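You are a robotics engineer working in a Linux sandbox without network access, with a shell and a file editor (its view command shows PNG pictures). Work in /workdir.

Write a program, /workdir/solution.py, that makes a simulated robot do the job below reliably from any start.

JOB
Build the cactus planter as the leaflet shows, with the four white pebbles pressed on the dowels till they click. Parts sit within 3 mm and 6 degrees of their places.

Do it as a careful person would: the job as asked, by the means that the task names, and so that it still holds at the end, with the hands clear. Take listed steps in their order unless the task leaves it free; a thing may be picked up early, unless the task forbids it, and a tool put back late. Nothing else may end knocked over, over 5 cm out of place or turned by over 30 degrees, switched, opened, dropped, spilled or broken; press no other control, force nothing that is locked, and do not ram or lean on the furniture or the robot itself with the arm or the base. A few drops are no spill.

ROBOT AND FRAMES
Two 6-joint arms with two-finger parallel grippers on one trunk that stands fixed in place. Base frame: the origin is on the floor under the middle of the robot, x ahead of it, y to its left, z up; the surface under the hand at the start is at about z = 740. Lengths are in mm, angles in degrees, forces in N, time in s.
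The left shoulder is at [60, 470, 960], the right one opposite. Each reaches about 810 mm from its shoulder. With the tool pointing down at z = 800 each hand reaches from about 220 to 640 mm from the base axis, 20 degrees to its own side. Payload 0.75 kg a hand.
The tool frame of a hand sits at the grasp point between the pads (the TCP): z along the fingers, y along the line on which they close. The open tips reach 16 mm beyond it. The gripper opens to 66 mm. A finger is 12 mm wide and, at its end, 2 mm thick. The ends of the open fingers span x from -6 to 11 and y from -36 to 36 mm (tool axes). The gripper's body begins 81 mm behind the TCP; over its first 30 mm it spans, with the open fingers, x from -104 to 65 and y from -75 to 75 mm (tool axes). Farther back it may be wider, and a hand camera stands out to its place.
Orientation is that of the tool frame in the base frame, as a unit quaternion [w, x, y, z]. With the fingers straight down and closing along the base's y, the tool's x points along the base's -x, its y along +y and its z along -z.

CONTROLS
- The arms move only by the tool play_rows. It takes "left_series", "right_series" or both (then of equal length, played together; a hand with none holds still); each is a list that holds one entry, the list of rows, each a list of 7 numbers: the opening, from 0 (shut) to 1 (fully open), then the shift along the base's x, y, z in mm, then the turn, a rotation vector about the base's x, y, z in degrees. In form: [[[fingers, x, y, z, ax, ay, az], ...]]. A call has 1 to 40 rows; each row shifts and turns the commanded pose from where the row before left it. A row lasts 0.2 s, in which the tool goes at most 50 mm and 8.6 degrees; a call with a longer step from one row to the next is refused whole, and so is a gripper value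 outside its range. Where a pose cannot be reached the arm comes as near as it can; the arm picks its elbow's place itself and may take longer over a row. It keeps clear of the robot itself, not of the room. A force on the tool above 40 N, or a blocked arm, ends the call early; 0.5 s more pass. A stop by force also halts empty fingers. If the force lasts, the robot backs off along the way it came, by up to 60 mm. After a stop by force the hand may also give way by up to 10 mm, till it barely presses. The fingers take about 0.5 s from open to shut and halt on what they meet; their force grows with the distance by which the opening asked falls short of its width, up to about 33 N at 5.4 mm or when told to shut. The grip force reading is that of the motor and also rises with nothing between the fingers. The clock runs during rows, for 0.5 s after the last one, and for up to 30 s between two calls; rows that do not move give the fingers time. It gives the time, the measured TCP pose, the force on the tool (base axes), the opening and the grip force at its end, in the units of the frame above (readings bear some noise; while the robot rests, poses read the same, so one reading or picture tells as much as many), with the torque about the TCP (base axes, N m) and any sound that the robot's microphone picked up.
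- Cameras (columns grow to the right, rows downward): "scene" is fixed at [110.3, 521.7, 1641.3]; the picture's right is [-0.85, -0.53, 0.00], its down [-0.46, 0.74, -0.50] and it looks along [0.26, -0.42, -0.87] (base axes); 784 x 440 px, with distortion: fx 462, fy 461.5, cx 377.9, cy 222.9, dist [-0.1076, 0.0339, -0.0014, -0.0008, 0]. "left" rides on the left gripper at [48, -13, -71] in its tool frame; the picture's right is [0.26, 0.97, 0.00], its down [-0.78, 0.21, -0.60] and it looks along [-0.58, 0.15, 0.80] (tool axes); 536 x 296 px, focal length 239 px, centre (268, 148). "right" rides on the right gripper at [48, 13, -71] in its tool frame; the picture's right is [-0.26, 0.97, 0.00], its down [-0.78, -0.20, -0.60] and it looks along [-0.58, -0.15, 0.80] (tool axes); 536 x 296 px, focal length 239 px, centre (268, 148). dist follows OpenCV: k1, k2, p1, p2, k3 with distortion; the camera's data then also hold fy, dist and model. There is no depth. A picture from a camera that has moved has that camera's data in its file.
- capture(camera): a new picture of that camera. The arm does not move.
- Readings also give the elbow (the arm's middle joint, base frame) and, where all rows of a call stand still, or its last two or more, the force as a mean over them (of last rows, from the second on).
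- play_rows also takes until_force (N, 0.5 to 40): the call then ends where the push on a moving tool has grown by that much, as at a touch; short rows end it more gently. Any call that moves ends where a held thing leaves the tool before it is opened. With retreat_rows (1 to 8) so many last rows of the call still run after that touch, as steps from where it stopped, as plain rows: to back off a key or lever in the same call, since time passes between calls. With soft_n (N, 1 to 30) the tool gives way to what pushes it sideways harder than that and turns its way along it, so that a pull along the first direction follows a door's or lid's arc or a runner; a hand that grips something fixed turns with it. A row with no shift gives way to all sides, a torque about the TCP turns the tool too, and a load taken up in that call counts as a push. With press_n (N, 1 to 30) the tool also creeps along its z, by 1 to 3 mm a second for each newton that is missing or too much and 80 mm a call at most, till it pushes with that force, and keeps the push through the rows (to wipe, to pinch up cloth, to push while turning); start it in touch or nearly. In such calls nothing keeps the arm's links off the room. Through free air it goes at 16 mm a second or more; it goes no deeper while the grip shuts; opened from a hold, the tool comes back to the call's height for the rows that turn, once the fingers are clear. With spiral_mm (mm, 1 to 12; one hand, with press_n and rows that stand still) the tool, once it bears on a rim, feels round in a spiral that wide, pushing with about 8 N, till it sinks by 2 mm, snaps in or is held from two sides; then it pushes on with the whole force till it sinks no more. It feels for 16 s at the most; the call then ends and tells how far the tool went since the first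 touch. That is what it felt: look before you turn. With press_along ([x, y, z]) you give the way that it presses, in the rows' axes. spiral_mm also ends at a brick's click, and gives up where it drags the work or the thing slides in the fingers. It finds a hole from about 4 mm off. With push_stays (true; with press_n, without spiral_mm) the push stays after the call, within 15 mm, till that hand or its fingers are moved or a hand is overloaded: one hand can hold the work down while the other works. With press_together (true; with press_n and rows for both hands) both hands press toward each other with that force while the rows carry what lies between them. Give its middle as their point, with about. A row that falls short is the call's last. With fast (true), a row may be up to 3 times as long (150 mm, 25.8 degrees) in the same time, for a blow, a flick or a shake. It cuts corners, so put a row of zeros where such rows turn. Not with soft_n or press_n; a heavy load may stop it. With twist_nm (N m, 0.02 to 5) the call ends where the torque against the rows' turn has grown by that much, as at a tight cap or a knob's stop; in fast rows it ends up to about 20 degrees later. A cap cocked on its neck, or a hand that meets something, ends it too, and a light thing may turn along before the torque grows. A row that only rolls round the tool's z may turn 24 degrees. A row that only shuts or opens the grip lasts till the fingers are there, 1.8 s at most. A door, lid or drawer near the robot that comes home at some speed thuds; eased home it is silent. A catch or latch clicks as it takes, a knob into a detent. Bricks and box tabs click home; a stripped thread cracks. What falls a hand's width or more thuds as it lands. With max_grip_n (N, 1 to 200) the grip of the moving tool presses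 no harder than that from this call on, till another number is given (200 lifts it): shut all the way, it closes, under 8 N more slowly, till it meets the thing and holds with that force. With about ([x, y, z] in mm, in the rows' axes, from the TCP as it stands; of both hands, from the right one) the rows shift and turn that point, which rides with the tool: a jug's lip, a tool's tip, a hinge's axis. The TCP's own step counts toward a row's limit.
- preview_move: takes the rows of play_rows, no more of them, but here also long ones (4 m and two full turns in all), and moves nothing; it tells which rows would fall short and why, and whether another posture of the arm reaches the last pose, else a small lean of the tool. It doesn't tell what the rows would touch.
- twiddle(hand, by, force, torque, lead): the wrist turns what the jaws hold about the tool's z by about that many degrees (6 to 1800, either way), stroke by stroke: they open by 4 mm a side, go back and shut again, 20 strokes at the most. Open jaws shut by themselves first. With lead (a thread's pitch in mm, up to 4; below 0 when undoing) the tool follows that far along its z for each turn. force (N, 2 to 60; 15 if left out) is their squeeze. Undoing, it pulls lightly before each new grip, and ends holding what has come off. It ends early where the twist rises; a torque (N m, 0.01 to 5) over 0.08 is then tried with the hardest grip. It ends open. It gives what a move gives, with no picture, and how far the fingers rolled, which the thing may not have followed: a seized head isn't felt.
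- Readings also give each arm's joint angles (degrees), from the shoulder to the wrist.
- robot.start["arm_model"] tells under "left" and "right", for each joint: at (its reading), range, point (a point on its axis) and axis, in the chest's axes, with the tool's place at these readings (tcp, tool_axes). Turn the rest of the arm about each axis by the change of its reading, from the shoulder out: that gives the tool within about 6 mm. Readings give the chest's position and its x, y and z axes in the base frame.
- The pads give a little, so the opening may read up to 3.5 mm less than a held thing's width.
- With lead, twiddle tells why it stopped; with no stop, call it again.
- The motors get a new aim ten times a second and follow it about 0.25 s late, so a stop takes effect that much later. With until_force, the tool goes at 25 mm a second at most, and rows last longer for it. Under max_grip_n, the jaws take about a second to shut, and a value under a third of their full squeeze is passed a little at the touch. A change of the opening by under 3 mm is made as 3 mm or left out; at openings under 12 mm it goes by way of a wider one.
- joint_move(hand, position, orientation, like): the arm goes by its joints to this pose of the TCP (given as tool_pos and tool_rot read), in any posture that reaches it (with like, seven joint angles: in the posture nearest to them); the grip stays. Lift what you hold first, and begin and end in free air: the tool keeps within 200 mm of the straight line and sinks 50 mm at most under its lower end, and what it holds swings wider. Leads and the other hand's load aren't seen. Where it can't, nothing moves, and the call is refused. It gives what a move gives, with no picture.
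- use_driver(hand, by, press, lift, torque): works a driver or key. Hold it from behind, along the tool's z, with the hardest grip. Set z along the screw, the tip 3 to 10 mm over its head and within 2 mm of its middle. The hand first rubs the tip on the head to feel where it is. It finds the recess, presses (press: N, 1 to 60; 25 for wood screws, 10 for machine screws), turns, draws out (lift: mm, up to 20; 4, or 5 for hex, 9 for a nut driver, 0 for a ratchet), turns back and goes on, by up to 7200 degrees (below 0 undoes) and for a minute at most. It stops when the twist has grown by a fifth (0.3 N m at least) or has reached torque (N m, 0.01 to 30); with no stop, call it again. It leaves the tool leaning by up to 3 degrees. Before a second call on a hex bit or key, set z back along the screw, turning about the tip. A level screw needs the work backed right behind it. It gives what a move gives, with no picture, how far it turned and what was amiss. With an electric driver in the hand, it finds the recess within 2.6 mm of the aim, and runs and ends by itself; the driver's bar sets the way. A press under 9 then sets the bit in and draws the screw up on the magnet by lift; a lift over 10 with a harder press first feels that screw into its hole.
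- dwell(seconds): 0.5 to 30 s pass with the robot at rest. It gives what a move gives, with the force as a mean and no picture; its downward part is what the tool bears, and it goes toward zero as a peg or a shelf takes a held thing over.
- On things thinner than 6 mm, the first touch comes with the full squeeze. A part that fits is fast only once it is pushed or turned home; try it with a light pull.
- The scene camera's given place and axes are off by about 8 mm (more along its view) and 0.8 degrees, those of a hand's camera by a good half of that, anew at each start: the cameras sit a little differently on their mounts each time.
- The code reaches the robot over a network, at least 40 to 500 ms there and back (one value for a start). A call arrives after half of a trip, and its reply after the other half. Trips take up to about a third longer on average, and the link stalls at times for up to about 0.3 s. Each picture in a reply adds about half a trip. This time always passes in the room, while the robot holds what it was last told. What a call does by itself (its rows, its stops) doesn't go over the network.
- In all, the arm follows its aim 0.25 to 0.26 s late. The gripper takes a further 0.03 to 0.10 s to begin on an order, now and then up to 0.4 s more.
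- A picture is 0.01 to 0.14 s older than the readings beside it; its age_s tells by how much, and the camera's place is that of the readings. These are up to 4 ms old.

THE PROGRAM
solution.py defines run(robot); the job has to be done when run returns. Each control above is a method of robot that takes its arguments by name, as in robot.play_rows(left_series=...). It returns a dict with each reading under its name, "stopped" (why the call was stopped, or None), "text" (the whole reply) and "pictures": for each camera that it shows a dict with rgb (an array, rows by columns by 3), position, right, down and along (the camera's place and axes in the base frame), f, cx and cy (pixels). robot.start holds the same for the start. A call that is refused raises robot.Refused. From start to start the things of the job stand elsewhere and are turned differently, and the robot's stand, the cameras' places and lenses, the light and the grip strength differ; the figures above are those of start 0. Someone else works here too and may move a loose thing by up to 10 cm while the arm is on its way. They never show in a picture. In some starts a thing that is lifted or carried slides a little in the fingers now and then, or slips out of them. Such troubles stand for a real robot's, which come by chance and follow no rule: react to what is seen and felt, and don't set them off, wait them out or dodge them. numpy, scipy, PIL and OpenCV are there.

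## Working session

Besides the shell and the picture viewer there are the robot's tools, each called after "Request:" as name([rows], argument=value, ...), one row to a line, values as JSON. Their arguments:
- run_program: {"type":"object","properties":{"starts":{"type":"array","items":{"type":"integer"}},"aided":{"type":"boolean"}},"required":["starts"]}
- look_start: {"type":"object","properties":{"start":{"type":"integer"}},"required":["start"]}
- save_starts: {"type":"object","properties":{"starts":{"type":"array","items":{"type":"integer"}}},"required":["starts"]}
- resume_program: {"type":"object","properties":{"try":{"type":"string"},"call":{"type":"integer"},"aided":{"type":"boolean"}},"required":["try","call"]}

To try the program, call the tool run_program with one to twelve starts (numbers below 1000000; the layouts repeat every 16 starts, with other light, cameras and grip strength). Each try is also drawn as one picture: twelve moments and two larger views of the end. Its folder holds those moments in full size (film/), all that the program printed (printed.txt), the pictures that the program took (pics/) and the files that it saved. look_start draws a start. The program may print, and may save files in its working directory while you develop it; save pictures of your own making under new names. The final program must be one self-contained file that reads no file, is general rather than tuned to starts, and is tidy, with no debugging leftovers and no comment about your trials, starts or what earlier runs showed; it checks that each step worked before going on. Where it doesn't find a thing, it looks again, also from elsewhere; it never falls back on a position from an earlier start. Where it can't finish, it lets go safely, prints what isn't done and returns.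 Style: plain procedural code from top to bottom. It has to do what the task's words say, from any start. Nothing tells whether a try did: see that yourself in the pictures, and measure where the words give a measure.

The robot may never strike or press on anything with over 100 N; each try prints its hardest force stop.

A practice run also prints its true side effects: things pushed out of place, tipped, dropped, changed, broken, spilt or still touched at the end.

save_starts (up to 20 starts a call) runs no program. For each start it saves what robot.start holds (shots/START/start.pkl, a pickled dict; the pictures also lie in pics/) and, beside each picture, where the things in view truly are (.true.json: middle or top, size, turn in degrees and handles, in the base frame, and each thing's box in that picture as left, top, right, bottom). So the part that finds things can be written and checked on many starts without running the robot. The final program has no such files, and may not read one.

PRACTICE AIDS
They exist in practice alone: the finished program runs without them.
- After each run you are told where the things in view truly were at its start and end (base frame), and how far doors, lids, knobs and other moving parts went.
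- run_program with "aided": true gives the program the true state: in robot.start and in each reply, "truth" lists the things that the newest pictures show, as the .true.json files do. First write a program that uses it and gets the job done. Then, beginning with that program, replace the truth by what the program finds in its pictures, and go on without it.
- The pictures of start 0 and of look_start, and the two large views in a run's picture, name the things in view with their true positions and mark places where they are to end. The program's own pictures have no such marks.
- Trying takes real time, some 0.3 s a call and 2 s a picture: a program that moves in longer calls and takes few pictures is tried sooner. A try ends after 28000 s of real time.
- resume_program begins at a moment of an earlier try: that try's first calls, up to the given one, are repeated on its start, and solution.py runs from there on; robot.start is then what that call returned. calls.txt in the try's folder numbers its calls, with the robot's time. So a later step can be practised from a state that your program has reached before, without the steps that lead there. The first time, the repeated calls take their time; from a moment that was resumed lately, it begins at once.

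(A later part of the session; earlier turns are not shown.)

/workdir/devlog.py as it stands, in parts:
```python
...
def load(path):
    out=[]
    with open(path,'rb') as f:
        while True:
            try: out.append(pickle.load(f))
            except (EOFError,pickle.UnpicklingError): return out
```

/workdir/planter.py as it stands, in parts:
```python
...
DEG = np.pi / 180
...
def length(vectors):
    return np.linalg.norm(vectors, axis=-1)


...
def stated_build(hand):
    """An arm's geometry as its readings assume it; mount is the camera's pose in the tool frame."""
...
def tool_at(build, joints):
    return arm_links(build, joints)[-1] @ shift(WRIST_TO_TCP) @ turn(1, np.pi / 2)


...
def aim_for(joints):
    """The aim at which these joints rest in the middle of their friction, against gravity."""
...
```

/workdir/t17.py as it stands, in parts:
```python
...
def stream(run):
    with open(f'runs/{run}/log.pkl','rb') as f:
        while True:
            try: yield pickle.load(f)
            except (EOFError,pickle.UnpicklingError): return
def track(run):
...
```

```bash
cd /workdir; cat src/p4*
```

```text
# ---------------------------------------------------------------- what is known

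ARM_DOUBT = np.r_[np.array([1.0, 0.6, 0.8, 2.4, 1.5, 2.0]) * DEG,  # joint offsets
                  np.full(3, 0.4 * DEG), 4, 4, 4,  # camera mount
                  np.full(3, 0.25 * DEG), 4, 3, 2,  # shoulder
                  1, 1]  # upper arm and forearm
VIEW_DOUBT = np.r_[np.full(3, 0.06 * DEG), np.full(3, 0.25)]
SIZE_DOUBT = 0.3  # how far a whole outline may lie outside or inside the shape
GLARE = 0.12  # pixels by which the bright side of an edge spreads over the dark side


def new_world(robot):
    """The unknowns are both arms' calibration and every thing's pose.

    spread is their covariance, drift how far they have been moved since it was last updated."""
    doubt = np.r_[ARM_DOUBT, ARM_DOUBT, np.ones(6 * 22)]
    world = SimpleNamespace(robot=robot, arms={hand: new_arm(hand) for hand in HANDS}, things=[],
                            spread=np.diag(doubt**2), drift=np.zeros(len(doubt)), clutter=np.full((1, 1), TABLE),
                            base=None, seats=leaflet(), clicks=0, surveys=0, dice=np.random.default_rng(0))
    for i, arm in enumerate(world.arms.values()):
        arm.slot = slice(20 * i, 20 * i + 20)
    note(world, robot.start)
    return world


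def doubts(across, height, lean, yaw):
    """Standard deviations of a pose, from mm and degrees."""
    return np.array([lean * DEG, lean * DEG, yaw * DEG, across, across, height])


def loosen(world, thing, doubt):
    """Forgets how well the thing's pose was known."""
    world.spread[thing.slot, :] = world.spread[:, thing.slot] = world.drift[thing.slot] = 0
    world.spread[thing.slot, thing.slot] = np.diag(doubt**2)


def add_thing(world, kind, pose, doubt):
    """A thing's pose is given in the frame of its holder: the room, an arm's tool or another thing."""
    first = min(set(range(40, len(world.spread), 6)) - {thing.slot.start for thing in world.things})
    thing = SimpleNamespace(kind=kind, pose=pose, holder=None, slot=slice(first, first + 6))
    world.things.append(thing)
    loosen(world, thing, doubt)
    return thing


def forget(world, thing):
    world.things = [other for other in world.things if other is not thing]


def riders(world, thing):
    return [other for other in world.things if other.holder is thing]


def holder_frame(thing, view=None):
    if thing.holder is None:
        return np.eye(4)
    if not hasattr(thing.holder, "hand"):
        return pose_of(thing.holder, view)
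    if view is not None and view.arm is thing.holder:
        return tool_at(view.arm.true, view.joints)
    return tool_of(thing.holder)


def pose_of(thing, view=None):
    return holder_frame(thing, view) @ thing.pose


# ---------------------------------------------------------------- pictures

def stated_camera(picture):
    return pose_from(np.array([picture[way] for way in ("right", "down", "along")]).T, picture["position"])


def new_view(arm, picture):
    return SimpleNamespace(arm=arm, joints=joints_for(arm.stated, stated_camera(picture) @ inverse(arm.stated.mount)),
                           opening=arm.opening, rgb=np.ascontiguousarray(picture["rgb"], np.uint8),
                           focus=picture["f"], middle=np.array([picture["cx"], picture["cy"]]) - 0.5)


def camera_of(view):
    return tool_at(view.arm.true, view.joints) @ view.arm.true.mount


def pixels_of(view, camera, points):
    """Where points show in the picture; those behind the camera fall far outside it."""
    seen = (points - camera[:3, 3]) @ camera[:3, :3]
    pixels = seen[..., :2] / np.maximum(seen[..., 2:], 1) * view.focus + view.middle
    return np.where(seen[..., 2:] > 15, pixels, -1e4)


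def pixel_rays(view, camera, stride):
    rows, columns = np.mgrid[0:view.rgb.shape[0]:stride, 0:view.rgb.shape[1]:stride]
    pixels = np.c_[columns.ravel(), rows.ravel()] + (stride - 1) / 2
    return np.c_[(pixels - view.middle) / view.focus, np.ones(len(pixels))] @ camera[:3, :3].T, rows.shape


def sample(image, pixels):
    """The image's values at an array of pixels with two leading axes; 0 outside it."""
    pixels = np.clip(pixels, -100, 2000).astype(np.float32)
    return cv2.remap(image, pixels[..., 0], pixels[..., 1], cv2.INTER_LINEAR)


def mask_fingers(view, margin=1.0):
    """view.clear becomes 1 where the fingers leave the picture free."""
    rays, shape = pixel_rays(view, view.arm.true.mount, 4)
    clear = np.ones(len(rays), np.float32)
    for side, pieces in FINGERS.items():
        for piece in pieces:
            hits = hit_distances(piece, shift(y=side * view.opening / 2), view.arm.true.mount[:3, 3], rays, margin)
            clear[np.isfinite(hits)] = 0
    view.clear = cv2.resize(clear.reshape(shape), view.rgb.shape[1::-1])


# hue in degrees, its tolerance, and the least saturation
HUES = {"blue": (152, 32, 0.16), "orange": (-37, 17, 0.36), "red": (2, 17, 0.3), "pink": (29, 13, 0.35),
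        "yellow": (-83, 12, 0.42), "lime": (-107, 12, 0.27), "green": (-127, 13, 0.24), "teal": (-151, 14, 0.22),
        "wood": (-60, 14, 0.31)}


def ramp(values, zero, one):
    return np.clip((values - zero) / (one - zero), 0, 1)


def table_colour(views):
    """The colour that the bare table has in one camera."""
    grid = np.stack(np.meshgrid(np.arange(320, 620, 8), np.arange(-500, 500, 8), [TABLE]), -1)[:, :, 0]
    colours = []
    for view in views:
        pixels = pixels_of(view, camera_of(view), grid)
        colours.append(sample(view.rgb, pixels)[sample(view.clear, pixels) > 0.99])
    colours = np.concatenate(colours).astype(float) + 1
    warmth = colours[:, 0] / colours[:, 2]
    colours = colours[(warmth > 1.08) & (warmth < 1.7) & (colours[:, 1] > 90)]
    if len(colours) < 500:
        raise Trouble("the table is not to be seen")
    unclipped = colours[colours.max(1) < 250]
    return np.median(unclipped if len(unclipped) > 200 else colours, 0)


def paint(view):
    """view.maps tells for each colour how much each pixel looks like it, from 0 to 255."""
    smooth = cv2.GaussianBlur(view.rgb.astype(np.float32), (0, 0), 0.7)
    red, green, blue = cv2.split(np.log(smooth / view.arm.table_colour.astype(np.float32) + 0.04))
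    across, upward = red - green + 0.09, blue - green - 0.17
    hue, saturation = np.degrees(np.arctan2(upward, across)), np.hypot(across, upward)
    light = np.maximum(red, np.maximum(green, blue - 0.17))
    maps = {name: ramp(abs((hue - middle + 180) % 360 - 180), 1.3 * width, 0.7 * width)
            * ramp(saturation, 0.8 * least, 1.2 * least) for name, (middle, width, least) in HUES.items()}
    maps["blue"] *= ramp(light, -1.1, -0.7)
    maps["dark"] = np.maximum(ramp(light, -0.45, -0.75) * (1 - maps["orange"]), maps["red"])
    maps["white"] = ramp(saturation, 0.18, 0.09) * ramp(light, -0.6, -0.3)
    table = ramp(np.hypot(red - green, blue - green), 0.12, 0.06) * ramp(light, -0.8, -0.5)
    maps["pebble"] = 0.4 * maps["white"] + 0.6 * ramp(blue, -0.4, 0.6)
    maps["bare"] = np.maximum(table, ramp(smooth[..., 1], 235, 248))
    grain = cv2.GaussianBlur(abs(green - cv2.medianBlur(green, 5)), (0, 0), 4)
    maps["gravel"] = ramp(grain, 0.006, 0.018) * ramp(cv2.GaussianBlur(saturation, (0, 0), 3), 0.3, 0.22) \
        * ramp(cv2.GaussianBlur(light, (0, 0), 3), -0.7, -0.4)
    maps["planter"] = np.maximum(maps["orange"], np.maximum(maps["dark"], maps["gravel"]))
    view.maps = {name: (values * 255).astype(np.uint8) for name, values in maps.items()}


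# ---------------------------------------------------------------- fitting outlines

def hidden(world, view, eye, points):
    """Which points lie behind a known thing."""
    out = np.zeros(len(points), bool)
    for thing in world.things:
        pose = pose_of(thing, view)
        for piece in SHAPES[thing.kind]:
            out |= hit_distances(piece, pose, eye, points - eye, -0.3) < 0.995
    return out


def outline(world, view, things):
    """Visible points on the outlines of the things, with the outward direction in the picture."""
    camera = camera_of(view)
    eye = camera[:3, 3]
    parts = []
    for number, thing in enumerate(things):
        pose = pose_of(thing, view)
        local_eye = apply(inverse(pose), eye)
        for piece in SHAPES[thing.kind]:
            facing = np.einsum("nij,nj->ni", piece.faces, local_eye - piece.points) > 0
            rim = facing[:, 0] != facing[:, 1]
            points, ways = piece.points[rim], piece.ways[rim]
            outward = np.cross(ways, points - local_eye)
            outward *= (np.sign(((points - piece.centre) * outward).sum(1)) / length(outward))[:, None]
            points = points + piece.rounding * (outward - piece.faces[rim].sum(1))
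            parts.append((np.full(len(points), number), np.full(len(points), COLOURS.index(piece.colour)), points,
                          apply(pose, points), ways @ pose[:3, :3].T, outward @ pose[:3, :3].T))
    owner, colour, local, points, ways, outward = map(np.concatenate, zip(*parts))
    pixels = pixels_of(view, camera, points)
    keep = sample(view.clear, pixels[None])[0] > 0.5
    keep[keep] = ~hidden(world, view, eye, points[keep])
    normals = (outward @ camera[:3, :3])[:, :2]
    span = np.minimum(length(pixels_of(view, camera, points + ways) - pixels), 20)
    scale = view.focus / length(points - eye)
    return SimpleNamespace(owner=owner[keep], colour=colour[keep], local=local[keep], pixels=pixels[keep],
                           normals=normals[keep] / length(normals[keep])[:, None], span=span[keep], scale=scale[keep])


def find_edges(world, view, things, reach):
    """Looks up to reach pixels to both sides of each outline point for the true edge.

    Far searches go by where the piece's colour ends, near ones by the sharpest change there."""
    edges = outline(world, view, things)
    rows = np.arange(len(edges.owner))
    edges.off, edges.trust = np.zeros(len(rows)), np.zeros(len(rows))
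    if not len(rows):
        return edges
    stride, width = max(0.5, reach / 12), 5
    steps = int(reach / stride) + width + 1
    offsets = np.arange(-steps, steps + 1) * stride
    inner = slice(width, -width)
    lines = edges.pixels[:, None] + edges.normals[:, None] * offsets[:, None]
    beside = edges.normals[:, None, ::-1] * [1, -1]
    colours = sum(sample(view.rgb, lines + beside * k).astype(np.float32) for k in (-1, 0, 1)) / 3
    change = (np.roll(colours, -1, 1) - np.roll(colours, 1, 1))[:, inner]
    contrast = length(change)
    ends = np.zeros(contrast.shape, np.float32)
    for index in np.unique(edges.colour):
        name, own = COLOURS[index], edges.colour == index
        if name == "hole":
            contrast[own] = np.maximum(change[own].sum(2), 0) / np.sqrt(3)
        if name in view.maps:
            step = np.r_[np.ones(width), 0, -np.ones(width)][None] / width / 255
            ends[own] = cv2.filter2D(sample(view.maps[name], lines[own]), cv2.CV_32F, step)[:, inner]
        else:
            ends[own] = np.minimum(contrast[own] / 40, 1)
    clear = cv2.erode(sample(view.clear, lines), np.ones((1, 7)))[:, inner] > 0.6
    signal = ends if reach > 4 else contrast
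    peaks = (signal >= np.roll(signal, 1, 1)) & (signal >= np.roll(signal, -1, 1)) & clear
    peaks[:, [0, -1]] = False
    strength = peaks * (ends if reach > 4 else contrast * np.clip(ends + 0.2, 0, 1))
    best = np.clip((strength * np.exp(-0.5 * (offsets[inner] / reach) ** 2)).argmax(1), 1, signal.shape[1] - 2)
    low, peak, high = (signal[rows, best + k] for k in (-1, 0, 1))
    edges.off = offsets[inner][best] + stride * np.clip((high - low) / (4 * peak - 2 * low - 2 * high + 1e-3), -1, 1)
    edges.off += GLARE * np.sign(change[rows, best].sum(1))
    edges.trust = ramp(strength[rows, best], *((0.2, 0.6) if reach > 4 else (1.5, 7)))
    edges.span *= clear[:, clear.shape[1] // 2]
    return edges


def influence(world, view, thing, origin):
    """How each unknown, and last the view's own error, moves the thing against the camera."""
    arm = view.arm
    out = np.zeros((6, len(world.spread) + 6))
    out[:, -6:] = twists(camera_of(view), origin)
    own = out[:, arm.slot]
    own[:, 6:12] = -out[:, -6:]
    while True:
        frame = holder_frame(thing, view).copy()
        frame[:3, 3] = pose_of(thing, view)[:3, 3]
        out[:, thing.slot] = twists(frame, origin)
        if thing.holder is None or hasattr(thing.holder, "hand"):
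            break
        thing = thing.holder
    if thing.holder is arm:
        out[:, -6:] = 0
        return out
    links = arm_links(arm.true, view.joints)
    own[:, :6] = -joint_twists(arm.true, view.joints, origin)
    own[:, 12:18] = -twists(arm.true.shoulder, origin)
    own[3:, 18:] = -np.c_[links[1][:3, 2], links[2][:3, 0]]
    return out


def misfits(view, camera, pose, edges, rows):
    """How far outline points lie outside their edges, and how that grows as the thing moves."""
    points = apply(pose, edges.local[rows])
    seen = (points - camera[:3, 3]) @ camera[:3, :3]
    normals = edges.normals[rows]
    slopes = seen[:, :2] / seen[:, 2:]
    errors = ((slopes * view.focus + view.middle - edges.pixels[rows]) * normals).sum(1) - edges.off[rows]
    pull = (np.c_[normals, -(normals * slopes).sum(1)] * view.focus / seen[:, 2:]) @ camera[:3, :3].T
    return errors, np.c_[np.cross(points - pose[:3, 3], pull), pull]


def solve_out(matrix, vector, doubt):
    """Normal equations without their last unknowns, which have this doubt."""
    n = len(matrix) - len(doubt)
    gain = np.linalg.solve(matrix[n:, n:] + np.diag(doubt**-2.0), matrix[n:, :n]).T
    return matrix[:n, :n] - gain @ matrix[n:, :n], vector[:n] - gain @ vector[n:]


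def view_equations(world, view, things, edges, blur):
    camera = camera_of(view)
    size = len(world.spread) + 6
    matrix, vector = np.zeros((size, size)), np.zeros(size)
    for number, thing in enumerate(things):
        rows = (edges.owner == number) & (edges.trust > 0)
        if rows.sum() < 4:
            continue
        pose = pose_of(thing, view)
        errors, slopes = misfits(view, camera, pose, edges, rows)
        weights = edges.trust[rows] * np.minimum(edges.span[rows] / 3, 1) / (1 + (errors / (1.6 * blur)) ** 2) ** 2 / blur**2
        holes = edges.colour[rows] == COLOURS.index("hole")
        slopes = np.c_[slopes, slopes, edges.scale[rows] * holes, edges.scale[rows] * ~holes]
        shape_doubt = np.r_[np.full(3, 0.1 / length(CORNERS[thing.kind]).max()), np.full(3, 0.1), SIZE_DOUBT, SIZE_DOUBT]
        small, side = solve_out(slopes.T @ (slopes * weights[:, None]), slopes.T @ (weights * errors), shape_doubt)
        moves = influence(world, view, thing, pose[:3, 3])
        matrix += moves.T @ small @ moves
        vector += moves.T @ side
    return solve_out(matrix, vector, VIEW_DOUBT)


def take_step(world, step):
    world.drift += step
    for arm in world.arms.values():
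        build, change = arm.true, step[arm.slot]
        build.offsets = build.offsets + change[:6]
        build.mount = build.mount @ nudge(change[6:12])
        build.shoulder = build.shoulder @ nudge(change[12:18])
        build.upper += change[18]
        build.fore += change[19]
    for thing in world.things:
        place = thing.pose[:3, 3] + step[thing.slot][3:]
        thing.pose = nudge(step[thing.slot]) @ thing.pose
        thing.pose[:3, 3] = place


def adjust(world, views, things, reaches, learn=True):
    """Fits the calibration and the things' poses to the edges in the views, from coarse to fine."""
    prior = np.linalg.inv(world.spread)
    for reach in reaches:
        found = [find_edges(world, view, things, reach) for view in views]
        for blur in (reach / 2, reach / 3):
            matrix, vector = prior.copy(), prior @ world.drift
            for view, edges in zip(views, found):
                more_matrix, more_vector = view_equations(world, view, things, edges, blur)
                matrix += more_matrix
                vector += more_vector
            take_step(world, -np.linalg.solve(matrix, vector))
    if learn:
        spread = np.linalg.inv(matrix)
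        world.spread = (spread + spread.T) / 2
        world.drift[:] = 0


def support(world, views, things):
    """The length, in pixels, of the things' visible outline, and the share of it that lies on edges."""
    seen = matched = 0.0
    for view in views:
        edges = find_edges(world, view, things, 2.5)
        seen += edges.span.sum()
        matched += (edges.span * edges.trust * ramp(abs(edges.off) / np.maximum(1, 0.7 * edges.scale), 1.6, 0.6)).sum()
    return seen, matched / max(seen, 1)


def snapshot(world):
    return (world.spread.copy(), world.drift.copy(), [(arm, copy(arm.true)) for arm in world.arms.values()],
            [(thing, thing.pose, thing.holder) for thing in world.things])


def restore(world, saved):
    spread, drift, builds, things = saved
    world.spread, world.drift = spread.copy(), drift.copy()
    world.things = [thing for thing, _, _ in things]
    for arm, build in builds:
        arm.true = copy(build)
    for thing, pose, holder in things:
        thing.pose, thing.holder = pose, holder
```

```bash
cd /workdir; cat src/p5*; cat ed.py d.sh seg.sh; cat t10.py | head -40
```

```text
# ---------------------------------------------------------------- finding things

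CELL = 3.0
FOUND = 0.5  # the share of a thing's outline that must lie on edges
WHOLE_TABLE = (200, 740, -660, 660)
NEAREST = 240.0  # the table does not come nearer to the robot than this
BOARDS = ("slat board", "cactus board")
CACTI = ("flat cactus", "round cactus", "tall cactus")
STONES = (*CACTI, "pebble")
KIT = {"base": 1, "bed": 1, "long slat": 4, "short slat": 2, **dict.fromkeys(CACTI, 1), "pebble": 4}
# the colour map that shows a thing from above, its size there, and heights at which to look for it
TOPS = {"base": ("orange", 196, 106, [756]), "bed": ("gravel", 140, 50, [796]),
        "long slat": ("dark", 190, 22, [756]), "short slat": ("red", 100, 22, [756]),
        "pebble": ("pebble", 20, 20, [757]), "round cactus": ("lime", 24, 24, [760, 776]),
        "tall cactus": ("green", 19, 19, [755, 785]), "flat cactus": ("teal", 19, 19, [753, 780])}


def grid_of(region, z):
    xs, ys = np.meshgrid(np.arange(region[0], region[1], CELL), np.arange(region[2], region[3], CELL), indexing="ij")
    return np.dstack([xs, ys, np.full(xs.shape, z)]).astype(np.float32)


def covered(view, things):
    """A mask of the pixels that these things fill."""
    camera = camera_of(view)
    mask = np.zeros(view.rgb.shape[:2], np.uint8)
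    for thing in things:
        pose = pose_of(thing, view)
        for piece in SHAPES[thing.kind]:
            pixels = pixels_of(view, camera, apply(pose, piece.corners))
            if pixels.min() > -1e4:
                cv2.fillConvexPoly(mask, cv2.convexHull(pixels.round().astype(np.int32)), 1)
    return cv2.dilate(mask, np.ones((5, 5))) > 0


def from_above(views, images, grid):
    """The images' weighted sum at the points of a level grid, and the sum of the weights."""
    out = np.zeros(grid.shape[:2] + (2,), np.float32)
    for view, image in zip(views, images):
        camera = camera_of(view).astype(np.float32)
        pixels = pixels_of(view, camera, grid)
        squared = (grid[..., 0] - camera[0, 3]) ** 2 + (grid[..., 1] - camera[1, 3]) ** 2
        height = max(camera[2, 3] - grid[0, 0, 2], 1)
        weight = sample(view.clear, pixels) * (height**2 / (squared + height**2)) ** 3 * min(300 / height, 1.2) ** 2
        out[..., 0] += sample(image, pixels) * weight / 255
        out[..., 1] += weight
    return out


def box_contrast(above, size_x, size_y, yaw):
    """How much more of the colour lies in a turned box around each cell than just outside it."""
    half = int(np.hypot(size_x, size_y) / 2 / CELL) + 5
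    xs, ys = np.mgrid[-half:half + 1, -half:half + 1] * CELL
    along = abs(xs * np.cos(yaw) + ys * np.sin(yaw)) - size_x / 2
    across = abs(ys * np.cos(yaw) - xs * np.sin(yaw)) - size_y / 2
    means = []
    for zone in (np.maximum(along, across) < 0, (along < 0) & (abs(across - 6) < 4.5), (across < 0) & (abs(along - 6) < 4.5)):
        means.append(cv2.filter2D(above, -1, (zone / zone.sum()).astype(np.float32), borderType=cv2.BORDER_CONSTANT))
    inside, sides, ends = (mean[..., 0] / (mean[..., 1] + 0.02) for mean in means)
    return (inside - (sides + ends) / 2) * ramp(means[0][..., 1], 0.1, 0.5)


def candidates(world, views, kind, region, count):
    """The likeliest places of a thing of this kind: point and yaw."""
    colour, size_x, size_y, heights = TOPS[kind]
    parts = [thing for thing in world.things if thing.kind in KIT and thing.kind != "base"]
    if kind == "base" and world.seats[0].thing:
        colour, heights, parts = "planter", [760, 790], []
    images = [view.maps[colour] * ~covered(view, parts) if kind != "pebble" else view.maps[colour] for view in views]
    yaws = [0.0] if size_x < 30 else np.arange(0, 180, 5 if size_x > 3 * size_y else 7.5) * DEG
    trials, scores = [], []
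    for z in heights:
        grid = grid_of(region, z)
        above = from_above(views, images, grid)
        seen = ramp(above[..., 1], 0.02, 0.2)
        above = np.dstack([above[..., 0] / (above[..., 1] + 1e-3) * seen, seen])
        trials += [(z, yaw) for yaw in yaws]
        scores += [box_contrast(above, size_x, size_y, yaw) for yaw in yaws]
    score, which = np.max(scores, 0), np.argmax(scores, 0)
    score[(height_at(world.clutter, grid) > TABLE) | (grid[..., 0] < NEAREST)] = 0
    found = []
    while len(found) < count and score.max() > 0.04:
        cell = np.unravel_index(score.argmax(), score.shape)
        z, yaw = trials[which[cell]]
        found.append((np.array([*grid[cell][:2], z], float), yaw))
        near = apply(inverse(flat_pose(*found[-1][0], yaw)), grid)
        score[(abs(near[..., 0]) < size_x / 2 + 12) & (abs(near[..., 1]) < size_y / 2 + 9)] = 0
    return found


def height_at(heights, points):
    """Looks points up in a map of the whole table."""
    rows = np.clip(((points[..., 0] - WHOLE_TABLE[0]) / CELL + 0.5).astype(int), 0, heights.shape[0] - 1)
    columns = np.clip(((points[..., 1] - WHOLE_TABLE[2]) / CELL + 0.5).astype(int), 0, heights.shape[1] - 1)
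    return heights[rows, columns]


def ground_under(world, points):
    """The height of the table, board, base plate or seated slat or bed under each point."""
    points = np.atleast_2d(points)
    ground = np.full(len(points), TABLE)
    for thing in world.things:
        if thing.kind in (*BOARDS, "base") or thing.kind not in STONES and thing.holder is world.base:
            pose, corners = pose_of(thing), SHAPES[thing.kind][0].corners
            over = (abs(apply(inverse(pose), points)[:, :2]) < corners.max(0)[:2]).all(1)
            ground[over] = np.maximum(ground[over], pose[2, 3] + corners[:, 2].max())
    return ground


def set_down(world, kind, pose):
    """The pose raised or lowered until the thing rests on the ground under its middle, or a slat on that under both holes."""
    if kind in BOARDS or kind == "base":
        return shift(z=TABLE + (PLATE / 2 if kind == "base" else 4) - pose[2, 3]) @ pose
    ground = ground_under(world, pose[:3, 3])[0]
    if kind.endswith("slat"):
        ground = max(ground, ground_under(world, apply(pose, [piece.centre for piece in SHAPES[kind][1:]])).min())
    return shift(z=ground - apply(pose, CORNERS[kind])[:, 2].min()) @ pose


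def ways_to_lie(kind, yaw):
    """Groups of turns in which such a thing comes to rest, the usual first, each with its doubt."""
    level, loose = doubts(6, 0.3, 0.2, 20), doubts(6, 4, 12, 20)
    around = np.arange(0, 360, 45) * DEG
    if kind.endswith("slat"):
        return [[(turn(2, yaw), doubts(6, 5, 8, 6))],
                [(turn(2, yaw) @ turn(0, roll * DEG), doubts(6, 5, 12, 6)) for roll in (-35, 35, 90)]]
    if kind == "pebble":
        return [[(turn(2, angle), level) for angle in around[:4]],
                [(turn(2, angle) @ turn(0, np.pi / 2), doubts(6, 0.7, 8, 20)) for angle in around[:4]]]
    if kind in CACTI:
        tilts = (75, 115) if kind == "round cactus" else (90,)
        return [[(turn(2, angle), doubts(6, 0.5, 1, 20)) for angle in around[:4]],
                [(turn(2, angle) @ turn(0, tilt * DEG), loose) for angle in around for tilt in tilts]]
    return [[(turn(2, yaw), level)]]


def lookalikes(kind):
    """Moves of a thing that leave much of its outline where it was."""
    if kind in STONES:
        return turn(2, np.arange(0, 360, 45) * DEG)
    return [shift(x, y) for x in (0, -7, 7, -14, 14) for y in (0, -7, 7)] if kind == "bed" else []


def best_fit(world, views, things, trials, slack):
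    """Tries poses of the first thing, each with its doubt and perhaps slack mm off; gives back the best one fitted."""
    saved, fits = snapshot(world), []
    for things[0].pose, doubt in trials:
        loosen(world, things[0], doubt)
        adjust(world, views, things, reaches_for(views, things[0], slack), learn=False)
        seen, share = support(world, views, things)
        share, merit = (share, seen * (share - 0.4)) if seen > 40 else (0.0, -np.inf)
        fits.append(SimpleNamespace(pose=things[0].pose, doubt=doubt, share=share, merit=merit))
        restore(world, saved)
    return max(fits, key=lambda fit: fit.merit)


def reaches_for(views, thing, slack):
    """How far, in pixels, to search round by round for the edges of a thing that may be slack mm off."""
    scale = max([view.focus / length(camera_of(view)[:3, 3] - pose_of(thing, view)[:3, 3]) for view in views], default=1)
    return [reach for reach in slack * scale * 0.62 ** np.arange(5) if reach > 4] + [3.9, 3, 2]


def nearest_views(views, point, count):
    """The views that show the point largest and from above."""
    def merit(view):
        camera = camera_of(view)
        ring = point + circle(8) * 15
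        return sample(view.clear, pixels_of(view, camera, ring)[None]).mean() / length(camera[:3, 3] - point)
    ranked = sorted(views, key=merit, reverse=True)
    return [view for view in ranked[:count] if merit(view) > 0]


def hollowness(views, pose):
    """Above 0 if the views show a dark hole in the foot of a pebble posed so, below 0 if they show none."""
    rings = apply(pose, [circle(12) * radius - UP * PEBBLE / 2 for radius in (1.2, 2.4, 6.5, 7.5)])
    total = 0.0
    for view in views:
        camera = camera_of(view)
        ray, pixels = rings.mean((0, 1)) - camera[:3, 3], pixels_of(view, camera, rings)
        facing, light = ray @ pose[:3, 2] / length(ray), sample(view.rgb, pixels).sum(2)
        if facing > 0.15 and sample(view.clear, pixels).min() > 0.5:
            total += (1 - light[:2].mean() / max(np.median(light[2:]), 1) - 0.35 * facing) * facing / length(ray)
    return total


def recognise(world, views, thing, point, yaw):
    """Tries the ways in which the thing may lie at the point, gives it the best one and returns its support."""
    views, whole, fits = nearest_views(views, point, 6), [thing] + riders(world, thing), []
    for group in ways_to_lie(thing.kind, yaw):
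        trials = [(set_down(world, thing.kind, shift(*point) @ rotation), doubt) for rotation, doubt in group]
        best = best_fit(world, views, whole, trials, 7)
        if len(lookalikes(thing.kind)) and best.share > (0.3 if thing.kind in STONES else 0.1):
            best = best_fit(world, views, whole, [(best.pose @ move, best.doubt) for move in lookalikes(thing.kind)], 3)
        fits.append(best)
        if best.share > 0.8 and thing.kind != "pebble":
            break
    best = max(fits, key=lambda fit: fit.merit)
    say("   fits", [fit.share for fit in fits], [fit.merit for fit in fits]) #dev
    thing.pose = best.pose
    if thing.kind == "pebble":
        thing.pose = max(thing.pose, thing.pose @ turn(1, np.pi), key=lambda pose: hollowness(views, pose))
    loosen(world, thing, best.doubt)
    say("  recognise", thing.kind, best.share, thing.pose[:3, 3], lean_of(thing.pose) / DEG) #dev
    return best.share


def overlaps(world, thing):
    """Whether the thing would lie within another one."""
    points = apply(thing.pose, np.r_[np.zeros((1, 3)), SHAPES[thing.kind][0].corners * 0.3])
    for other in world.things:
        planes = SHAPES[other.kind][0].planes
        depth = (apply(inverse(pose_of(other)), points) @ planes[:, :3].T + planes[:, 3]).max(1)
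        if other is not thing and (depth < -1).mean() > 0.4:
            return True
    return False


def missing(world, kind):
    return KIT[kind] - sum(thing.kind == kind for thing in world.things)


def discover(world, views, kind, region=WHOLE_TABLE):
    """Adds the things of this kind that the views show and that are not yet known."""
    if not missing(world, kind):
        return
    for point, yaw in candidates(world, views, kind, region, KIT[kind] + 4):
        thing = add_thing(world, kind, shift(*point), doubts(6, 4, 12, 20))
        if recognise(world, views, thing, point, yaw) < FOUND or overlaps(world, thing) or thing.pose[0, 3] < NEAREST:
            forget(world, thing)
        if not missing(world, kind):
            break


def map_clutter(world, views):
    """The heights of whatever is on the table but not of the kit, as far as no view shows bare table through it."""
    images = [np.where(covered(view, world.things), 255, view.maps["bare"]).astype(np.uint8) for view in views]
    filled = grid_of(WHOLE_TABLE, 0)[..., 0] > 340
    heights = np.full(filled.shape, TABLE, np.float32)
    for z in np.arange(TABLE + 10, TABLE + 200, 25):
        above = from_above(views, images, grid_of(WHOLE_TABLE, z))
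        filled &= above[..., 0] <= 0.3 * above[..., 1]
        filled = cv2.morphologyEx(filled.astype(np.uint8), cv2.MORPH_OPEN, np.ones((11, 11))) > 0
        heights[filled] = z + 20
    world.clutter = cv2.dilate(heights, np.ones((5, 5)))


def blue_patches(views):
    """The middles of the two largest blue patches, the left one first, with yaws of at most 45 degrees."""
    grid = grid_of(WHOLE_TABLE, TABLE + 8)
    above = from_above(views, [view.maps["blue"] for view in views], grid)
    blue = above[..., 0] / (above[..., 1] + 0.02)
    filled = cv2.morphologyEx(blue, cv2.MORPH_CLOSE, np.ones((15, 15))) > 0.5
    labels = cv2.connectedComponents(cv2.morphologyEx(filled.astype(np.uint8), cv2.MORPH_OPEN, np.ones((21, 21))))[1]
    found = []
    for _ in BOARDS:
        mean = cv2.blur(blue, (75, 75), borderType=cv2.BORDER_CONSTANT) * (labels > 0)
        cell = np.unravel_index(mean.argmax(), mean.shape)
        if mean[cell] < 0.25:
            raise Trouble("the two boards are not to be seen")
        patch = (labels == labels[cell]) & (length(grid - grid[cell]) < 195)
        middle, _, angle = cv2.minAreaRect(np.ascontiguousarray(grid[patch][:, :2]))
        found.append((np.array([*middle, TABLE]), ((angle + 45) % 90 - 45) * DEG))
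        blue[patch] = labels[patch] = 0
    return sorted(found, key=lambda patch: -patch[0][1])


def calibrate(world, views):
    """Finds both arms' true geometry from the boards and the base, which are large enough to find without it."""
    for view in views:
        mask_fingers(view, 5)
    for arm in world.arms.values():
        arm.table_colour = table_colour([view for view in views if view.arm is arm])
    for view in views:
        paint(view)
    orange = candidates(world, views, "base", WHOLE_TABLE, 1)
    if not orange:
        raise Trouble("the base is not to be seen")
    places = blue_patches(views) + orange
    blank, trials = snapshot(world), []
    for quarters in ((1, 1, 2), (0, 1, 2), (1, 0, 2), (0, 0, 2)):
        restore(world, blank)
        for kind, (point, yaw), quarter in zip((*BOARDS, "base"), places, quarters):
            pose = set_down(world, kind, flat_pose(*point, yaw - quarter * np.pi / 2))
            add_thing(world, kind, pose, doubts(20, 0.05, 0.02, 10))
        adjust(world, views, world.things, [50, 40, 30, 24, 18, 14, 10, 7, 5, 3], learn=False)
        trials.append((min(support(world, views, [thing])[1] for thing in world.things), snapshot(world)))
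        if trials[-1][0] > 0.7:
            break
    share, best = max(trials, key=lambda trial: trial[0])
    say("calibrated", [trial[0] for trial in trials]) #dev
    if share < FOUND:
        restore(world, blank)
        raise Trouble("the boards and the base are not clearly seen")
    restore(world, best)
    for view in views:
        mask_fingers(view)
    board = world.things[1]
    ways, shares = (board.pose, board.pose @ turn(2, np.pi)), []
    for board.pose in ways:
        shares.append(support(world, views, [board])[1])
    board.pose = ways[np.argmax(shares)]
    adjust(world, views, world.things, [3, 2])
    world.base = world.things[2]
def sub(path, a, b, n=1):
    s=open('/workdir/src/'+path).read(); assert s.count(a)>=1, (path, a); open('/workdir/src/'+path,'w').write(s.replace(a,b) if n==0 else s.replace(a,b,n))
def cut(path, a, b, new):
    s=open('/workdir/src/'+path).read(); i=s.index(a); j=s.index(b,i) if b else len(s); open('/workdir/src/'+path,'w').write(s[:i]+new+s[j:])
P1,P2,P3,P4,P5,P6,P7,P8,P9='p1_geometry.py p2_shapes.py p3_motion.py p4_vision.py p5_find.py p6_plan.py p7_look.py p8_handle.py p9_job.py'.split()
#!/bin/bash
# d.sh RUNGLOB [pattern] : short dev log
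for r in /workdir/runs/$1; do echo "#### $(basename $r)"; if [ -n "$2" ]; then grep -E "$2" $r/dev.txt; else grep -v -e '  lower' -e '  align ' -e '  fit ' -e '  hold.*[0-9] $' $r/dev.txt; fi | sed -e 's/  */ /g' -e 's/\[ /[/g' -e 's/ \]/]/g' | cut -c1-170; done
#!/bin/bash
# seg.sh RUN FROMCALL TOCALL [exclude regex]: dev log between calls
awk -v a=$2 -v b=$3 '{ if ($1=="fit") n=$2; else if ($1==">") n=$3; else if ($2=="state") n=$3; else if ($1=="TROUBLE"||$1=="survey") n=$2; if (n>=a && n<=b) print }' /workdir/runs/$1/dev.txt | grep -v -E "${4:-  lower|  align }" | sed -e 's/  */ /g' -e 's/\[ /[/g' -e 's/ \]/]/g' | cut -c1-150
from dev import *
import planter; planter.say=lambda *a:0
def state(run,n):
    w=pickle.load(open(f'runs/{run}/state_{n}.pkl','rb'))
    for s in w.seats: s.done=s.fast; s.tries=0
    return w
if __name__=='__main__':
  for run,n,kind in (('025_start66',321,'short slat'),('025_start66',426,'short slat'),('025_start69',302,'short slat'),('025_start69',376,'short slat'),('025_start64',64,'tall cactus'),('025_start64',764,'tall cactus'),('025_start69',175,'round cactus'),('025_start69',813,'round cactus'),('025_start66',1138,'flat cactus')):
    try: w=state(run,n)
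    except FileNotFoundError: print(run,n,sorted(int(p.split('_')[-1][:-4]) for p in glob.glob(f'runs/{run}/state_*'))); continue
    for t in loose_parts(w):
        if t.kind!=kind: continue
        t0=time.process_time(); d=best_way(w,t,*goals_at(kind,[w.base.pose@s.pose for s in w.seats if s.kind==kind and not s.thing])).cost
        G=stopovers(w,t,w.base.pose); t1=time.process_time(); way=best_way(w,t,*G)
        print(run,n,kind,t.pose[:3,3].round(),'direct %.1f'%d,'relay %.1f'%way.cost,len(G[0]),(G[1]<25).sum(),*([way.arm.hand,way.goal[:3,3].round(),'lean %.0f'%(lean_of(way.goal)/DEG)] if np.isfinite(way.cost) else []),'%.1f+%.1fs'%(t1-t0,time.process_time()-t1))
```

```bash
cd /workdir; cat t18.py; cat devlog.py; cat dev.py | head -40; python t18.py 2>&1 | cut -c1-400 | head -30
```

```text
from t17 import *
for run in sys.argv[1:]:
    k=0; fresh={h:True for h in HANDS}
    for n,h,q,qa,T,A,r in track(run):
        m=re.search(r'out of reach.*?\(row (\d+): (.*?); short by ([\d.]+) mm and ([\d.]+) deg',r['text'])
        if r['stopped']: fresh[h]=True
        elif m and fresh[h]:
            i=int(m[1]); tl=tool_at(stated_build(h),qa[i]); print(run[4:],n,h,'row',i,'/',len(qa)-1,m[2][:28],m[3],m[4],'q',(qa[i]/DEG).round().astype(int),'tcp',tl[:3,3].round().astype(int),'z',tl[:3,2].round(1),'x',tl[:3,0].round(1)); k+=1
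            if float(m[3])>8: fresh[h]=False
import pickle, time, numpy as np
KIND={'planter base':'base','gravel bed':'bed','pebble finial':'pebble','round pebble cactus':'round cactus','tall pebble cactus':'tall cactus','flat pebble cactus':'flat cactus'}
class Log:
    """dev wrapper: records every call and reply"""
    def __init__(s, robot, G=None):
        s.robot=robot; s.start=robot.start; s.Refused=robot.Refused; s.G=G
        s.f=open('log.pkl','wb'); s.n=0; s.t0=time.time(); s.time=0; s.put('start',{},robot.start)
    def put(s,name,kw,r):
        r=dict(r); r['pictures']={c:dict(p) for c,p in r.get('pictures',{}).items()}; s.last=r; s.time=r.get('time',s.time)
        pickle.dump((name,kw,r,time.time()-s.t0),s.f); s.f.flush()
    def keep(s,world):
        world.robot=None; pickle.dump(world,open(f'state_{s.n}.pkl','wb')); world.robot=s; s.G['say']('=== state',s.n,'t',s.time)
    def report(s,world,word,thing):
        G=s.G; T=s.last.get('truth',[]); P=G['pose_of'](thing); C=G['CORNERS'][thing.kind]; c=G['apply'](P,(C.min(0)+C.max(0))/2)
        own=[t for t in T if KIND.get(t['name'],t['name'])==thing.kind]; base=[t for t in T if t['name']=='planter base']
        if base: s.base=base[0]
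        if not own or 'base' not in s.__dict__: return G['say'](' >',word,s.n,thing.kind)
        B=G['flat_pose'](*s.base['centre'][:2],748.5,s.base['yaw']*np.pi/180); W=world.base.pose
        if B[:2,0]@W[:2,0]<0: B=B@G['turn'](2,np.pi)
        mine=G['apply'](np.linalg.inv(W),c); t=min(own,key=lambda t:np.linalg.norm(G['apply'](np.linalg.inv(B),t['centre'])-mine)); true=G['apply'](np.linalg.inv(B),t['centre'])
        G['say'](' >',word,s.n,thing.kind,'true-mine',(true-mine).round(1),'z',t['centre'][2],'tilt',t['tilt'],'/%.0f'%(G['lean_of'](P)*57.3),'dyaw %.0f'%((t['yaw']-(G['yaw_of'](P)+G['yaw_of'](B)-G['yaw_of'](W))*57.3+90)%180-90),'' if base else '(old base)')
    def __getattr__(s,name):
        def call(**kw):
            s.n+=1
            r=getattr(s.robot,name)(**kw); s.put(name,kw,r); return r
        return call
def load(path):
    out=[]
    with open(path,'rb') as f:
        while True:
            try: out.append(pickle.load(f))
            except (EOFError,pickle.UnpicklingError): return out
import os
os.environ['OPENBLAS_NUM_THREADS']='1'
from planter import *
import devlog, plot, pickle, glob, time, json
np.set_printoptions(precision=2,suppress=True,linewidth=200)
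KIND={'planter base':'base','gravel bed':'bed','pebble finial':'pebble','round pebble cactus':'round cactus','tall pebble cactus':'tall cactus','flat pebble cactus':'flat cactus'}
def truth_of(L):
    D={}
    for n,kw,r,t in L:
        for t in r.get('truth',[]):
            if 'yaw' in t and KIND.get(t['name'],t['name']) in SHAPES: D.setdefault((t['name'],tuple(t['centre'])),t)
    return list(D.values())
def true_pose(t):
    k=KIND.get(t['name'],t['name']); C=CORNERS[k]
    z=t['foot_top_z'][0]-C[:,2].min()+2.6*(k=='base') if t['tilt']<1 else t['centre'][2]
    return k,flat_pose(*t['centre'][:2],z,t['yaw']*DEG)
def load(path):
    L=devlog.load(path+'/log.pkl'); world=new_world(SimpleNamespace(start=L[0][2])); views=[]
    for n,kw,r,t in L[1:]:
        if 'left_tool_pos' in r: note(world,r)
        for h,p in r['pictures'].items():
            if h in HANDS: views.append(new_view(world.arms[h],p))
    return world,views,truth_of(L)
def draw(world,view,things=None,z=2,reach=2,crop=None,gamma=1):
    things=things or world.things
    im=cv2.resize((255*(view.rgb[...,::-1]/255.)**gamma).astype(np.uint8),None,fx=z,fy=z,interpolation=cv2.INTER_CUBIC)
    e=find_edges(world,view,things,reach)
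    for p,n,o,t in zip(e.pixels,e.normals,e.off,e.trust):
        a=((p+.5)*z-.5)*16; b=((p+n*o+.5)*z-.5)*16
        cv2.circle(im,tuple(a.astype(int)),int(10+2*z),(0,255,0) if t>0 and abs(o)<1 else (0,0,255) if t==0 else (255,0,255),-1,cv2.LINE_AA,4)
        if t>0: cv2.line(im,tuple(a.astype(int)),tuple(b.astype(int)),(255,0,255),1,cv2.LINE_AA,4)
    if crop is not None:
        c=(pixels_of(view,camera_of(view),crop[0])*z).astype(int); w=crop[1]; im=cv2.copyMakeBorder(im,w,w,w,w,0); c=np.clip(c,0,[536*z,296*z]); im=im[c[1]:c[1]+2*w,c[0]:c[0]+2*w]
    return im
def save(ims,n,name='a',f=1):
    g=plot.grid(ims,n); cv2.imwrite(f'/workdir/v/{name}.png',g if f==1 else cv2.resize(g,None,fx=f,fy=f,interpolation=cv2.INTER_AREA))
def jac(build,q):
    L=arm_links(build,q); o=tool_at(build,q)[:3,3]
    return np.array([twists(l,o)[:,ax]*(1 if ax==1 else build.side) for l,ax in zip(L,(2,1,1,0,1,0))]).T
def fits(run):
```

```bash
cd /workdir; cat > t19.py <<'E'
import devlog,glob,re,sys,collections
C=collections.Counter(); ex={}
for run in sorted(glob.glob('runs/026_*')):
    L=devlog.load(run+'/log.pkl')
    for i,(n,kw,r,t) in enumerate(L):
        m=re.search(r'out of reach.*?\(row (\d+): (.*?); short by ([\d.]+) mm and ([\d.]+) deg',r.get('text',''))
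        if m:
            k=re.sub(r'[-\d.]+','#',m[2]); C[k]+=1
            if k not in ex: ex[k]=(run,i,r['text'][:700],[x for x in r if x not in('text','truth','pictures')],r['stopped'])
        elif 'reach' in r.get('text',''): C['other '+r['text'][:60]]+=1
print(C)
for k,v in ex.items(): print(k,v[:3],v[4]); 
print(v[3])
E
python t19.py | cut -c1-900
```

```text
Counter({"the arm would meet the robot's body": 90, 'joint # at its end (# is at the shoulder)': 83, "the arm can't take that pose from this posture": 33, 'the arm is stretched': 8, 'joint #, #, # at its end (# is at the shoulder)': 2, 'joint #, # at its end (# is at the shoulder)': 1})
the arm would meet the robot's body ('runs/026_start73', 926, 'time: 1963.4\nleft_tool_pos: [328.2, 559.2, 1055.3]\nleft_tool_rot: [0.007, -0.003, 1.0, 0.001]\nleft_ft_force: [0.3, 0.4, -0.1]\nleft_ft_torque: [0.01, -0.04, -0.03]\nleft_gripper_width: 65.5\nleft_gripper_force: 0.1\nleft_joint angles: [-18.5, -15.0, 0.0, 106.9, 0.1, 87.3, -18.3]\nleft_elbow: [41.0, 464.0, 1265.0]\nright_tool_pos: [317.4, -84.8, 874.2]\nright_tool_rot: [0.091, 0.86, -0.125, 0.487]\nright_ft_force: [-0.1, 1.2, 5.3]\nright_ft_torque: [-0.01, 0.58, 0.09]\nright_gripper_width: 22.6\nright_gripper_force: 30.4\nright_joint angles: [77.9, 35.4, 0.0, 95.0, -62.1, 75.4, -53.9]\nright_elbow: [106.8, -253.0, 1170.0]\nright hand out of reach, approached as far as the arm can: row 34 (row 34: the arm w') None
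joint # at its end (# is at the shoulder) ('runs/026_start77', 600, 'time: 1166.6\nleft_tool_pos: [332.9, 557.9, 1050.2]\nleft_tool_rot: [0.004, -0.001, 1.0, 0.004]\nleft_ft_force: [0.8, 0.3, 0.9]\nleft_ft_torque: [0.0, 0.06, -0.03]\nleft_gripper_width: 66.0\nleft_gripper_force: 0.1\nleft_joint angles: [-17.5, -14.0, 0.0, 107.0, -0.4, 86.5, -17.5]\nleft_elbow: [46.1, 466.1, 1264.9]\nright_tool_pos: [489.6, -212.5, 1055.1]\nright_tool_rot: [-0.217, -0.043, 0.953, 0.207]\nright_ft_force: [3.4, 0.5, 0.3]\nright_ft_torque: [0.01, 0.08, -0.01]\nright_gripper_width: 65.8\nright_gripper_force: 0.1\nright_joint angles: [19.5, 51.0, 0.0, 16.2, 37.6, 125.4, 33.1]\nright_elbow: [314.8, -380.1, 1102.1]\nright hand out of reach, approached as far as the arm can: row 20 (row 20: joint 5 at') None
the arm is stretched ('runs/026_start77', 794, 'time: 1519.5\nleft_tool_pos: [332.5, 558.2, 1048.3]\nleft_tool_rot: [0.003, 0.0, 1.0, 0.004]\nleft_ft_force: [2.2, -0.1, 0.6]\nleft_ft_torque: [0.02, -0.03, -0.03]\nleft_gripper_width: 66.0\nleft_gripper_force: 0.1\nleft_joint angles: [-17.7, -13.9, 0.0, 107.3, -0.4, 86.3, -17.7]\nleft_elbow: [45.9, 466.0, 1266.1]\nright_tool_pos: [553.6, -448.7, 1128.3]\nright_tool_rot: [-0.349, 0.544, 0.689, 0.327]\nright_ft_force: [-1.4, -0.1, -1.7]\nright_ft_torque: [-0.08, -0.02, 0.01]\nright_gripper_width: 65.8\nright_gripper_force: 0.0\nright_joint angles: [-15.6, 49.7, 0.0, 15.0, 65.9, 122.9, 96.1]\nright_elbow: [318.1, -542.0, 1108.0]\nright hand out of reach, approached as far as the arm can: row 1 (row 1: the arm ') None
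joint #, #, # at its end (# is at the shoulder) ('runs/026_start77', 996, 'time: 1860.5\nleft_tool_pos: [331.3, 558.1, 1049.7]\nleft_tool_rot: [0.002, -0.001, 1.0, 0.005]\nleft_ft_force: [1.4, 1.3, -0.1]\nleft_ft_torque: [0.0, 0.01, -0.02]\nleft_gripper_width: 66.0\nleft_gripper_force: 0.1\nleft_joint angles: [-17.6, -14.2, 0.0, 107.3, -0.6, 86.5, -17.5]\nleft_elbow: [44.9, 465.1, 1265.2]\nright_tool_pos: [348.2, -814.7, 1244.8]\nright_tool_rot: [-0.078, 0.897, -0.372, 0.226]\nright_ft_force: [1.4, -1.2, 4.2]\nright_ft_torque: [-0.06, -0.02, -0.06]\nright_gripper_width: 65.5\nright_gripper_force: 0.0\nright_joint angles: [-60.1, 31.2, 0.0, 6.8, 27.4, 122.6, -176.2]\nright_elbow: [163.1, -649.0, 1185.9]\nright hand out of reach, approached as far as the arm can: row 1 (row 1: joint ') None
joint #, # at its end (# is at the shoulder) ('runs/026_start77', 1000, 'time: 1863.5\nleft_tool_pos: [331.3, 558.1, 1049.8]\nleft_tool_rot: [0.002, -0.001, 1.0, 0.005]\nleft_ft_force: [0.9, 0.5, -0.4]\nleft_ft_torque: [0.01, -0.01, -0.06]\nleft_gripper_width: 66.0\nleft_gripper_force: 0.1\nleft_joint angles: [-17.6, -14.2, 0.0, 107.3, -0.6, 86.5, -17.5]\nleft_elbow: [44.9, 465.1, 1265.2]\nright_tool_pos: [347.4, -816.9, 1243.4]\nright_tool_rot: [-0.08, 0.896, -0.374, 0.226]\nright_ft_force: [-1.0, 1.3, -1.9]\nright_ft_torque: [0.07, 0.05, 0.0]\nright_gripper_width: 65.5\nright_gripper_force: 0.0\nright_joint angles: [-60.4, 31.7, 0.0, 6.3, 27.9, 122.8, -175.9]\nright_elbow: [163.0, -651.0, 1183.9]\nright hand out of reach, approached as far as the arm can: row 1 (row 1: joint 3,') None
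the arm can't take that pose from this posture ('runs/026_start85', 868, 'time: 1611.3\nleft_tool_pos: [331.7, 556.2, 1052.3]\nleft_tool_rot: [0.003, 0.0, 1.0, -0.001]\nleft_ft_force: [0.4, 0.6, -0.4]\nleft_ft_torque: [0.0, -0.02, -0.12]\nleft_gripper_width: 65.6\nleft_gripper_force: 0.0\nleft_joint angles: [-17.7, -14.1, 0.0, 106.7, 0.1, 87.2, -17.8]\nleft_elbow: [44.9, 464.9, 1265.2]\nright_tool_pos: [171.6, -435.0, 1088.7]\nright_tool_rot: [0.297, -0.298, 0.907, -0.003]\nright_ft_force: [1.2, 0.8, -0.4]\nright_ft_torque: [0.09, -0.09, -0.04]\nright_gripper_width: 65.8\nright_gripper_force: 0.0\nright_joint angles: [14.2, -70.6, 0.0, 133.4, 1.9, 82.8, -21.9]\nright_elbow: [-194.9, -534.9, 1116.0]\nright hand out of reach, approached as far as the arm can: row 3 (row 3: the arm c') None
['stopped', 'time', 'left_tool_pos', 'left_tool_rot', 'left_ft_force', 'left_ft_torque', 'left_gripper_width', 'left_gripper_force', 'left_joint angles', 'left_elbow', 'right_tool_pos', 'right_tool_rot', 'right_ft_force', 'right_ft_torque', 'right_gripper_width', 'right_gripper_force', 'right_joint angles', 'right_elbow', 'right hand out of reach, approached as far as the arm can', "right joints allow a turn about the tool's z of", 'chest position', 'chest axes']
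```

```bash
cd /workdir; cat > t19.py <<'E'
import devlog,glob,re,sys,collections,numpy as np
for run in sorted(glob.glob('runs/026_*')):
    L=devlog.load(run+'/log.pkl'); k=0
    for i,(n,kw,r,t) in enumerate(L):
        key=[x for x in r if 'out of reach' in x]
        if key:
            k+=1
            if k<3: print(run[5:],i,n,str(r[key[0]])[:330], '|', [ (x,r[x]) for x in r if 'allow' in x])
E
python t19.py | cut -c1-520
```

```text
026_start73 926 play_rows row 34 (row 34: the arm would meet the robot's body; short by 11.0 mm and 0.0 degrees) | [("right joints allow a turn about the tool's z of", [0.0, 0.0])]
026_start77 466 play_rows row 16 (row 16: the arm would meet the robot's body; short by 8.0 mm and 7.0 degrees) | [("right joints allow a turn about the tool's z of", [110.0, 0.0])]
026_start77 600 play_rows row 20 (row 20: joint 5 at its end (1 is at the shoulder); short by 7.0 mm and 3.0 degrees) | [("right joints allow a turn about the tool's z of", [140.0, -200.0])]
026_start80 593 play_rows row 26 (row 26: the arm would meet the robot's body; short by 20.0 mm and 0.0 degrees) | [("left joints allow a turn about the tool's z of", [320.0, -20.0])]
026_start80 689 play_rows row 14 (row 14: joint 2 at its end (1 is at the shoulder); short by 5.0 mm and 0.0 degrees) | [("right joints allow a turn about the tool's z of", [190.0, -150.0])]
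026_start85 698 play_rows row 29 (row 29: the arm would meet the robot's body; short by 20.0 mm and 6.0 degrees) | [("right joints allow a turn about the tool's z of", [220.0, -120.0])]
026_start85 736 play_rows row 1 (row 1: the arm is stretched; short by 5.0 mm and 1.0 degrees) | [("right joints allow a turn about the tool's z of", [260.0, -90.0])]
```

```bash
cd /workdir; cat > t19.py <<'E'
import pickle,glob
s=pickle.load(open('shots/0/start.pkl','rb'))
m=s['arm_model']
for h in ('left','right'):
    v=m[h]; print(h, v.keys() if isinstance(v,dict) else '')
    print([j['range'] for j in (v['joints'] if isinstance(v,dict) else v)])
E
python t19.py | cut -c1-520; cat t17.py | head -50
```

```text
left dict_keys(['at', 'range', 'point', 'axis', 'slides', 'tcp', 'tool_axes'])
from dev import *
import sys,re,collections
def stream(run):
    with open(f'runs/{run}/log.pkl','rb') as f:
        while True:
            try: yield pickle.load(f)
            except (EOFError,pickle.UnpicklingError): return
def track(run):
    B={h:stated_build(h) for h in HANDS}; aim={}
    for n,(name,kw,r,t) in enumerate(stream(run)):
        if name=='joint_move':
            aim[kw['hand']]=pose_from(Rotation.from_quat(np.roll(kw['orientation'],-1)).as_matrix(),kw['position'])
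        if name=='play_rows':
            h=[h for h in HANDS if h+'_series' in kw][0]; path=[aim[h]]
            for row in kw[h+'_series'][0]:
                a=aim[h].copy(); a[:3,:3]=Rotation.from_rotvec(np.array(row[4:])*DEG).as_matrix()@a[:3,:3]; a[:3,3]+=row[1:4]; aim[h]=a; path.append(a)
            T=pose_from(Rotation.from_quat(np.roll(r[h+'_tool_rot'],-1)).as_matrix(),r[h+'_tool_pos'])
            q=joints_for(B[h],T); qa=joints_for(B[h],np.array(path))
            yield n,h,q,qa,T,aim[h],r
if __name__=='__main__':
  for run in sys.argv[1:]:
    last={h:0 for h in HANDS}; C=collections.Counter()
    for n,h,q,qa,T,A,r in track(run):
        e=(qa[-1]-aim_for(q))/DEG; extra=[l for l in r['text'].split('\n') if not re.match(r'(left|right)_|time|chest|truth',l)]
        C[re.sub(r'[-\d.]+','#',' '.join(extra))[:170]]+=1
        big=(abs(e)/(FRICTION/DEG+.6)).max()
        if big>last[h]+.8 and big>1.5: print(run,n,h,'err',e.round(1),'aim max',(qa.max(0)/DEG).round(),'min',(qa.min(0)/DEG).round(),len(qa))
        last[h]=big
    for k,v in C.most_common(8): print('   ',v,k)Traceback (most recent call last):
  File "/workdir/t19.py", line 6, in <module>
    print([j['range'] for j in (v['joints'] if isinstance(v,dict) else v)])
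                                ~^^^^^^^^^^
KeyError: 'joints'
```

```bash
cd /workdir; cat > t19.py <<'E'
from t17 import *
s=pickle.load(open('shots/0/start.pkl','rb'))
print(s['arm_model']['left']['range'])
# end-of-glide errors in good runs
E=[]
for run in ('026_start76','026_start78','026_start81','026_start82','026_start72'):
    L=list(stream(run)); 
    for n,h,q,qa,T,A,r in track(run):
        if len(qa)>9 and n+1<len(L) and L[n+1][0]=='capture':
            B=stated_build(h); want=qa[-1]-(aim_for(qa[-1])-qa[-1]); E.append((length(tool_at(B,want)[:3,3]-T[:3,3]),abs(want-q).max()/DEG))
E=np.array(E); print(len(E),np.percentile(E,[50,90,99,100],axis=0))
E
python t19.py | cut -c1-520
```

```text
[[-175.0, 175.0], [-104.0, 70.0], [0.0, 0.0], [2.0, 178.0], [-175.0, 175.0], [-105.0, 126.0], [-175.0, 175.0]]
901 [[ 6.87  0.84]
 [11.25  1.39]
 [16.21  2.87]
 [49.23  4.7 ]]
```

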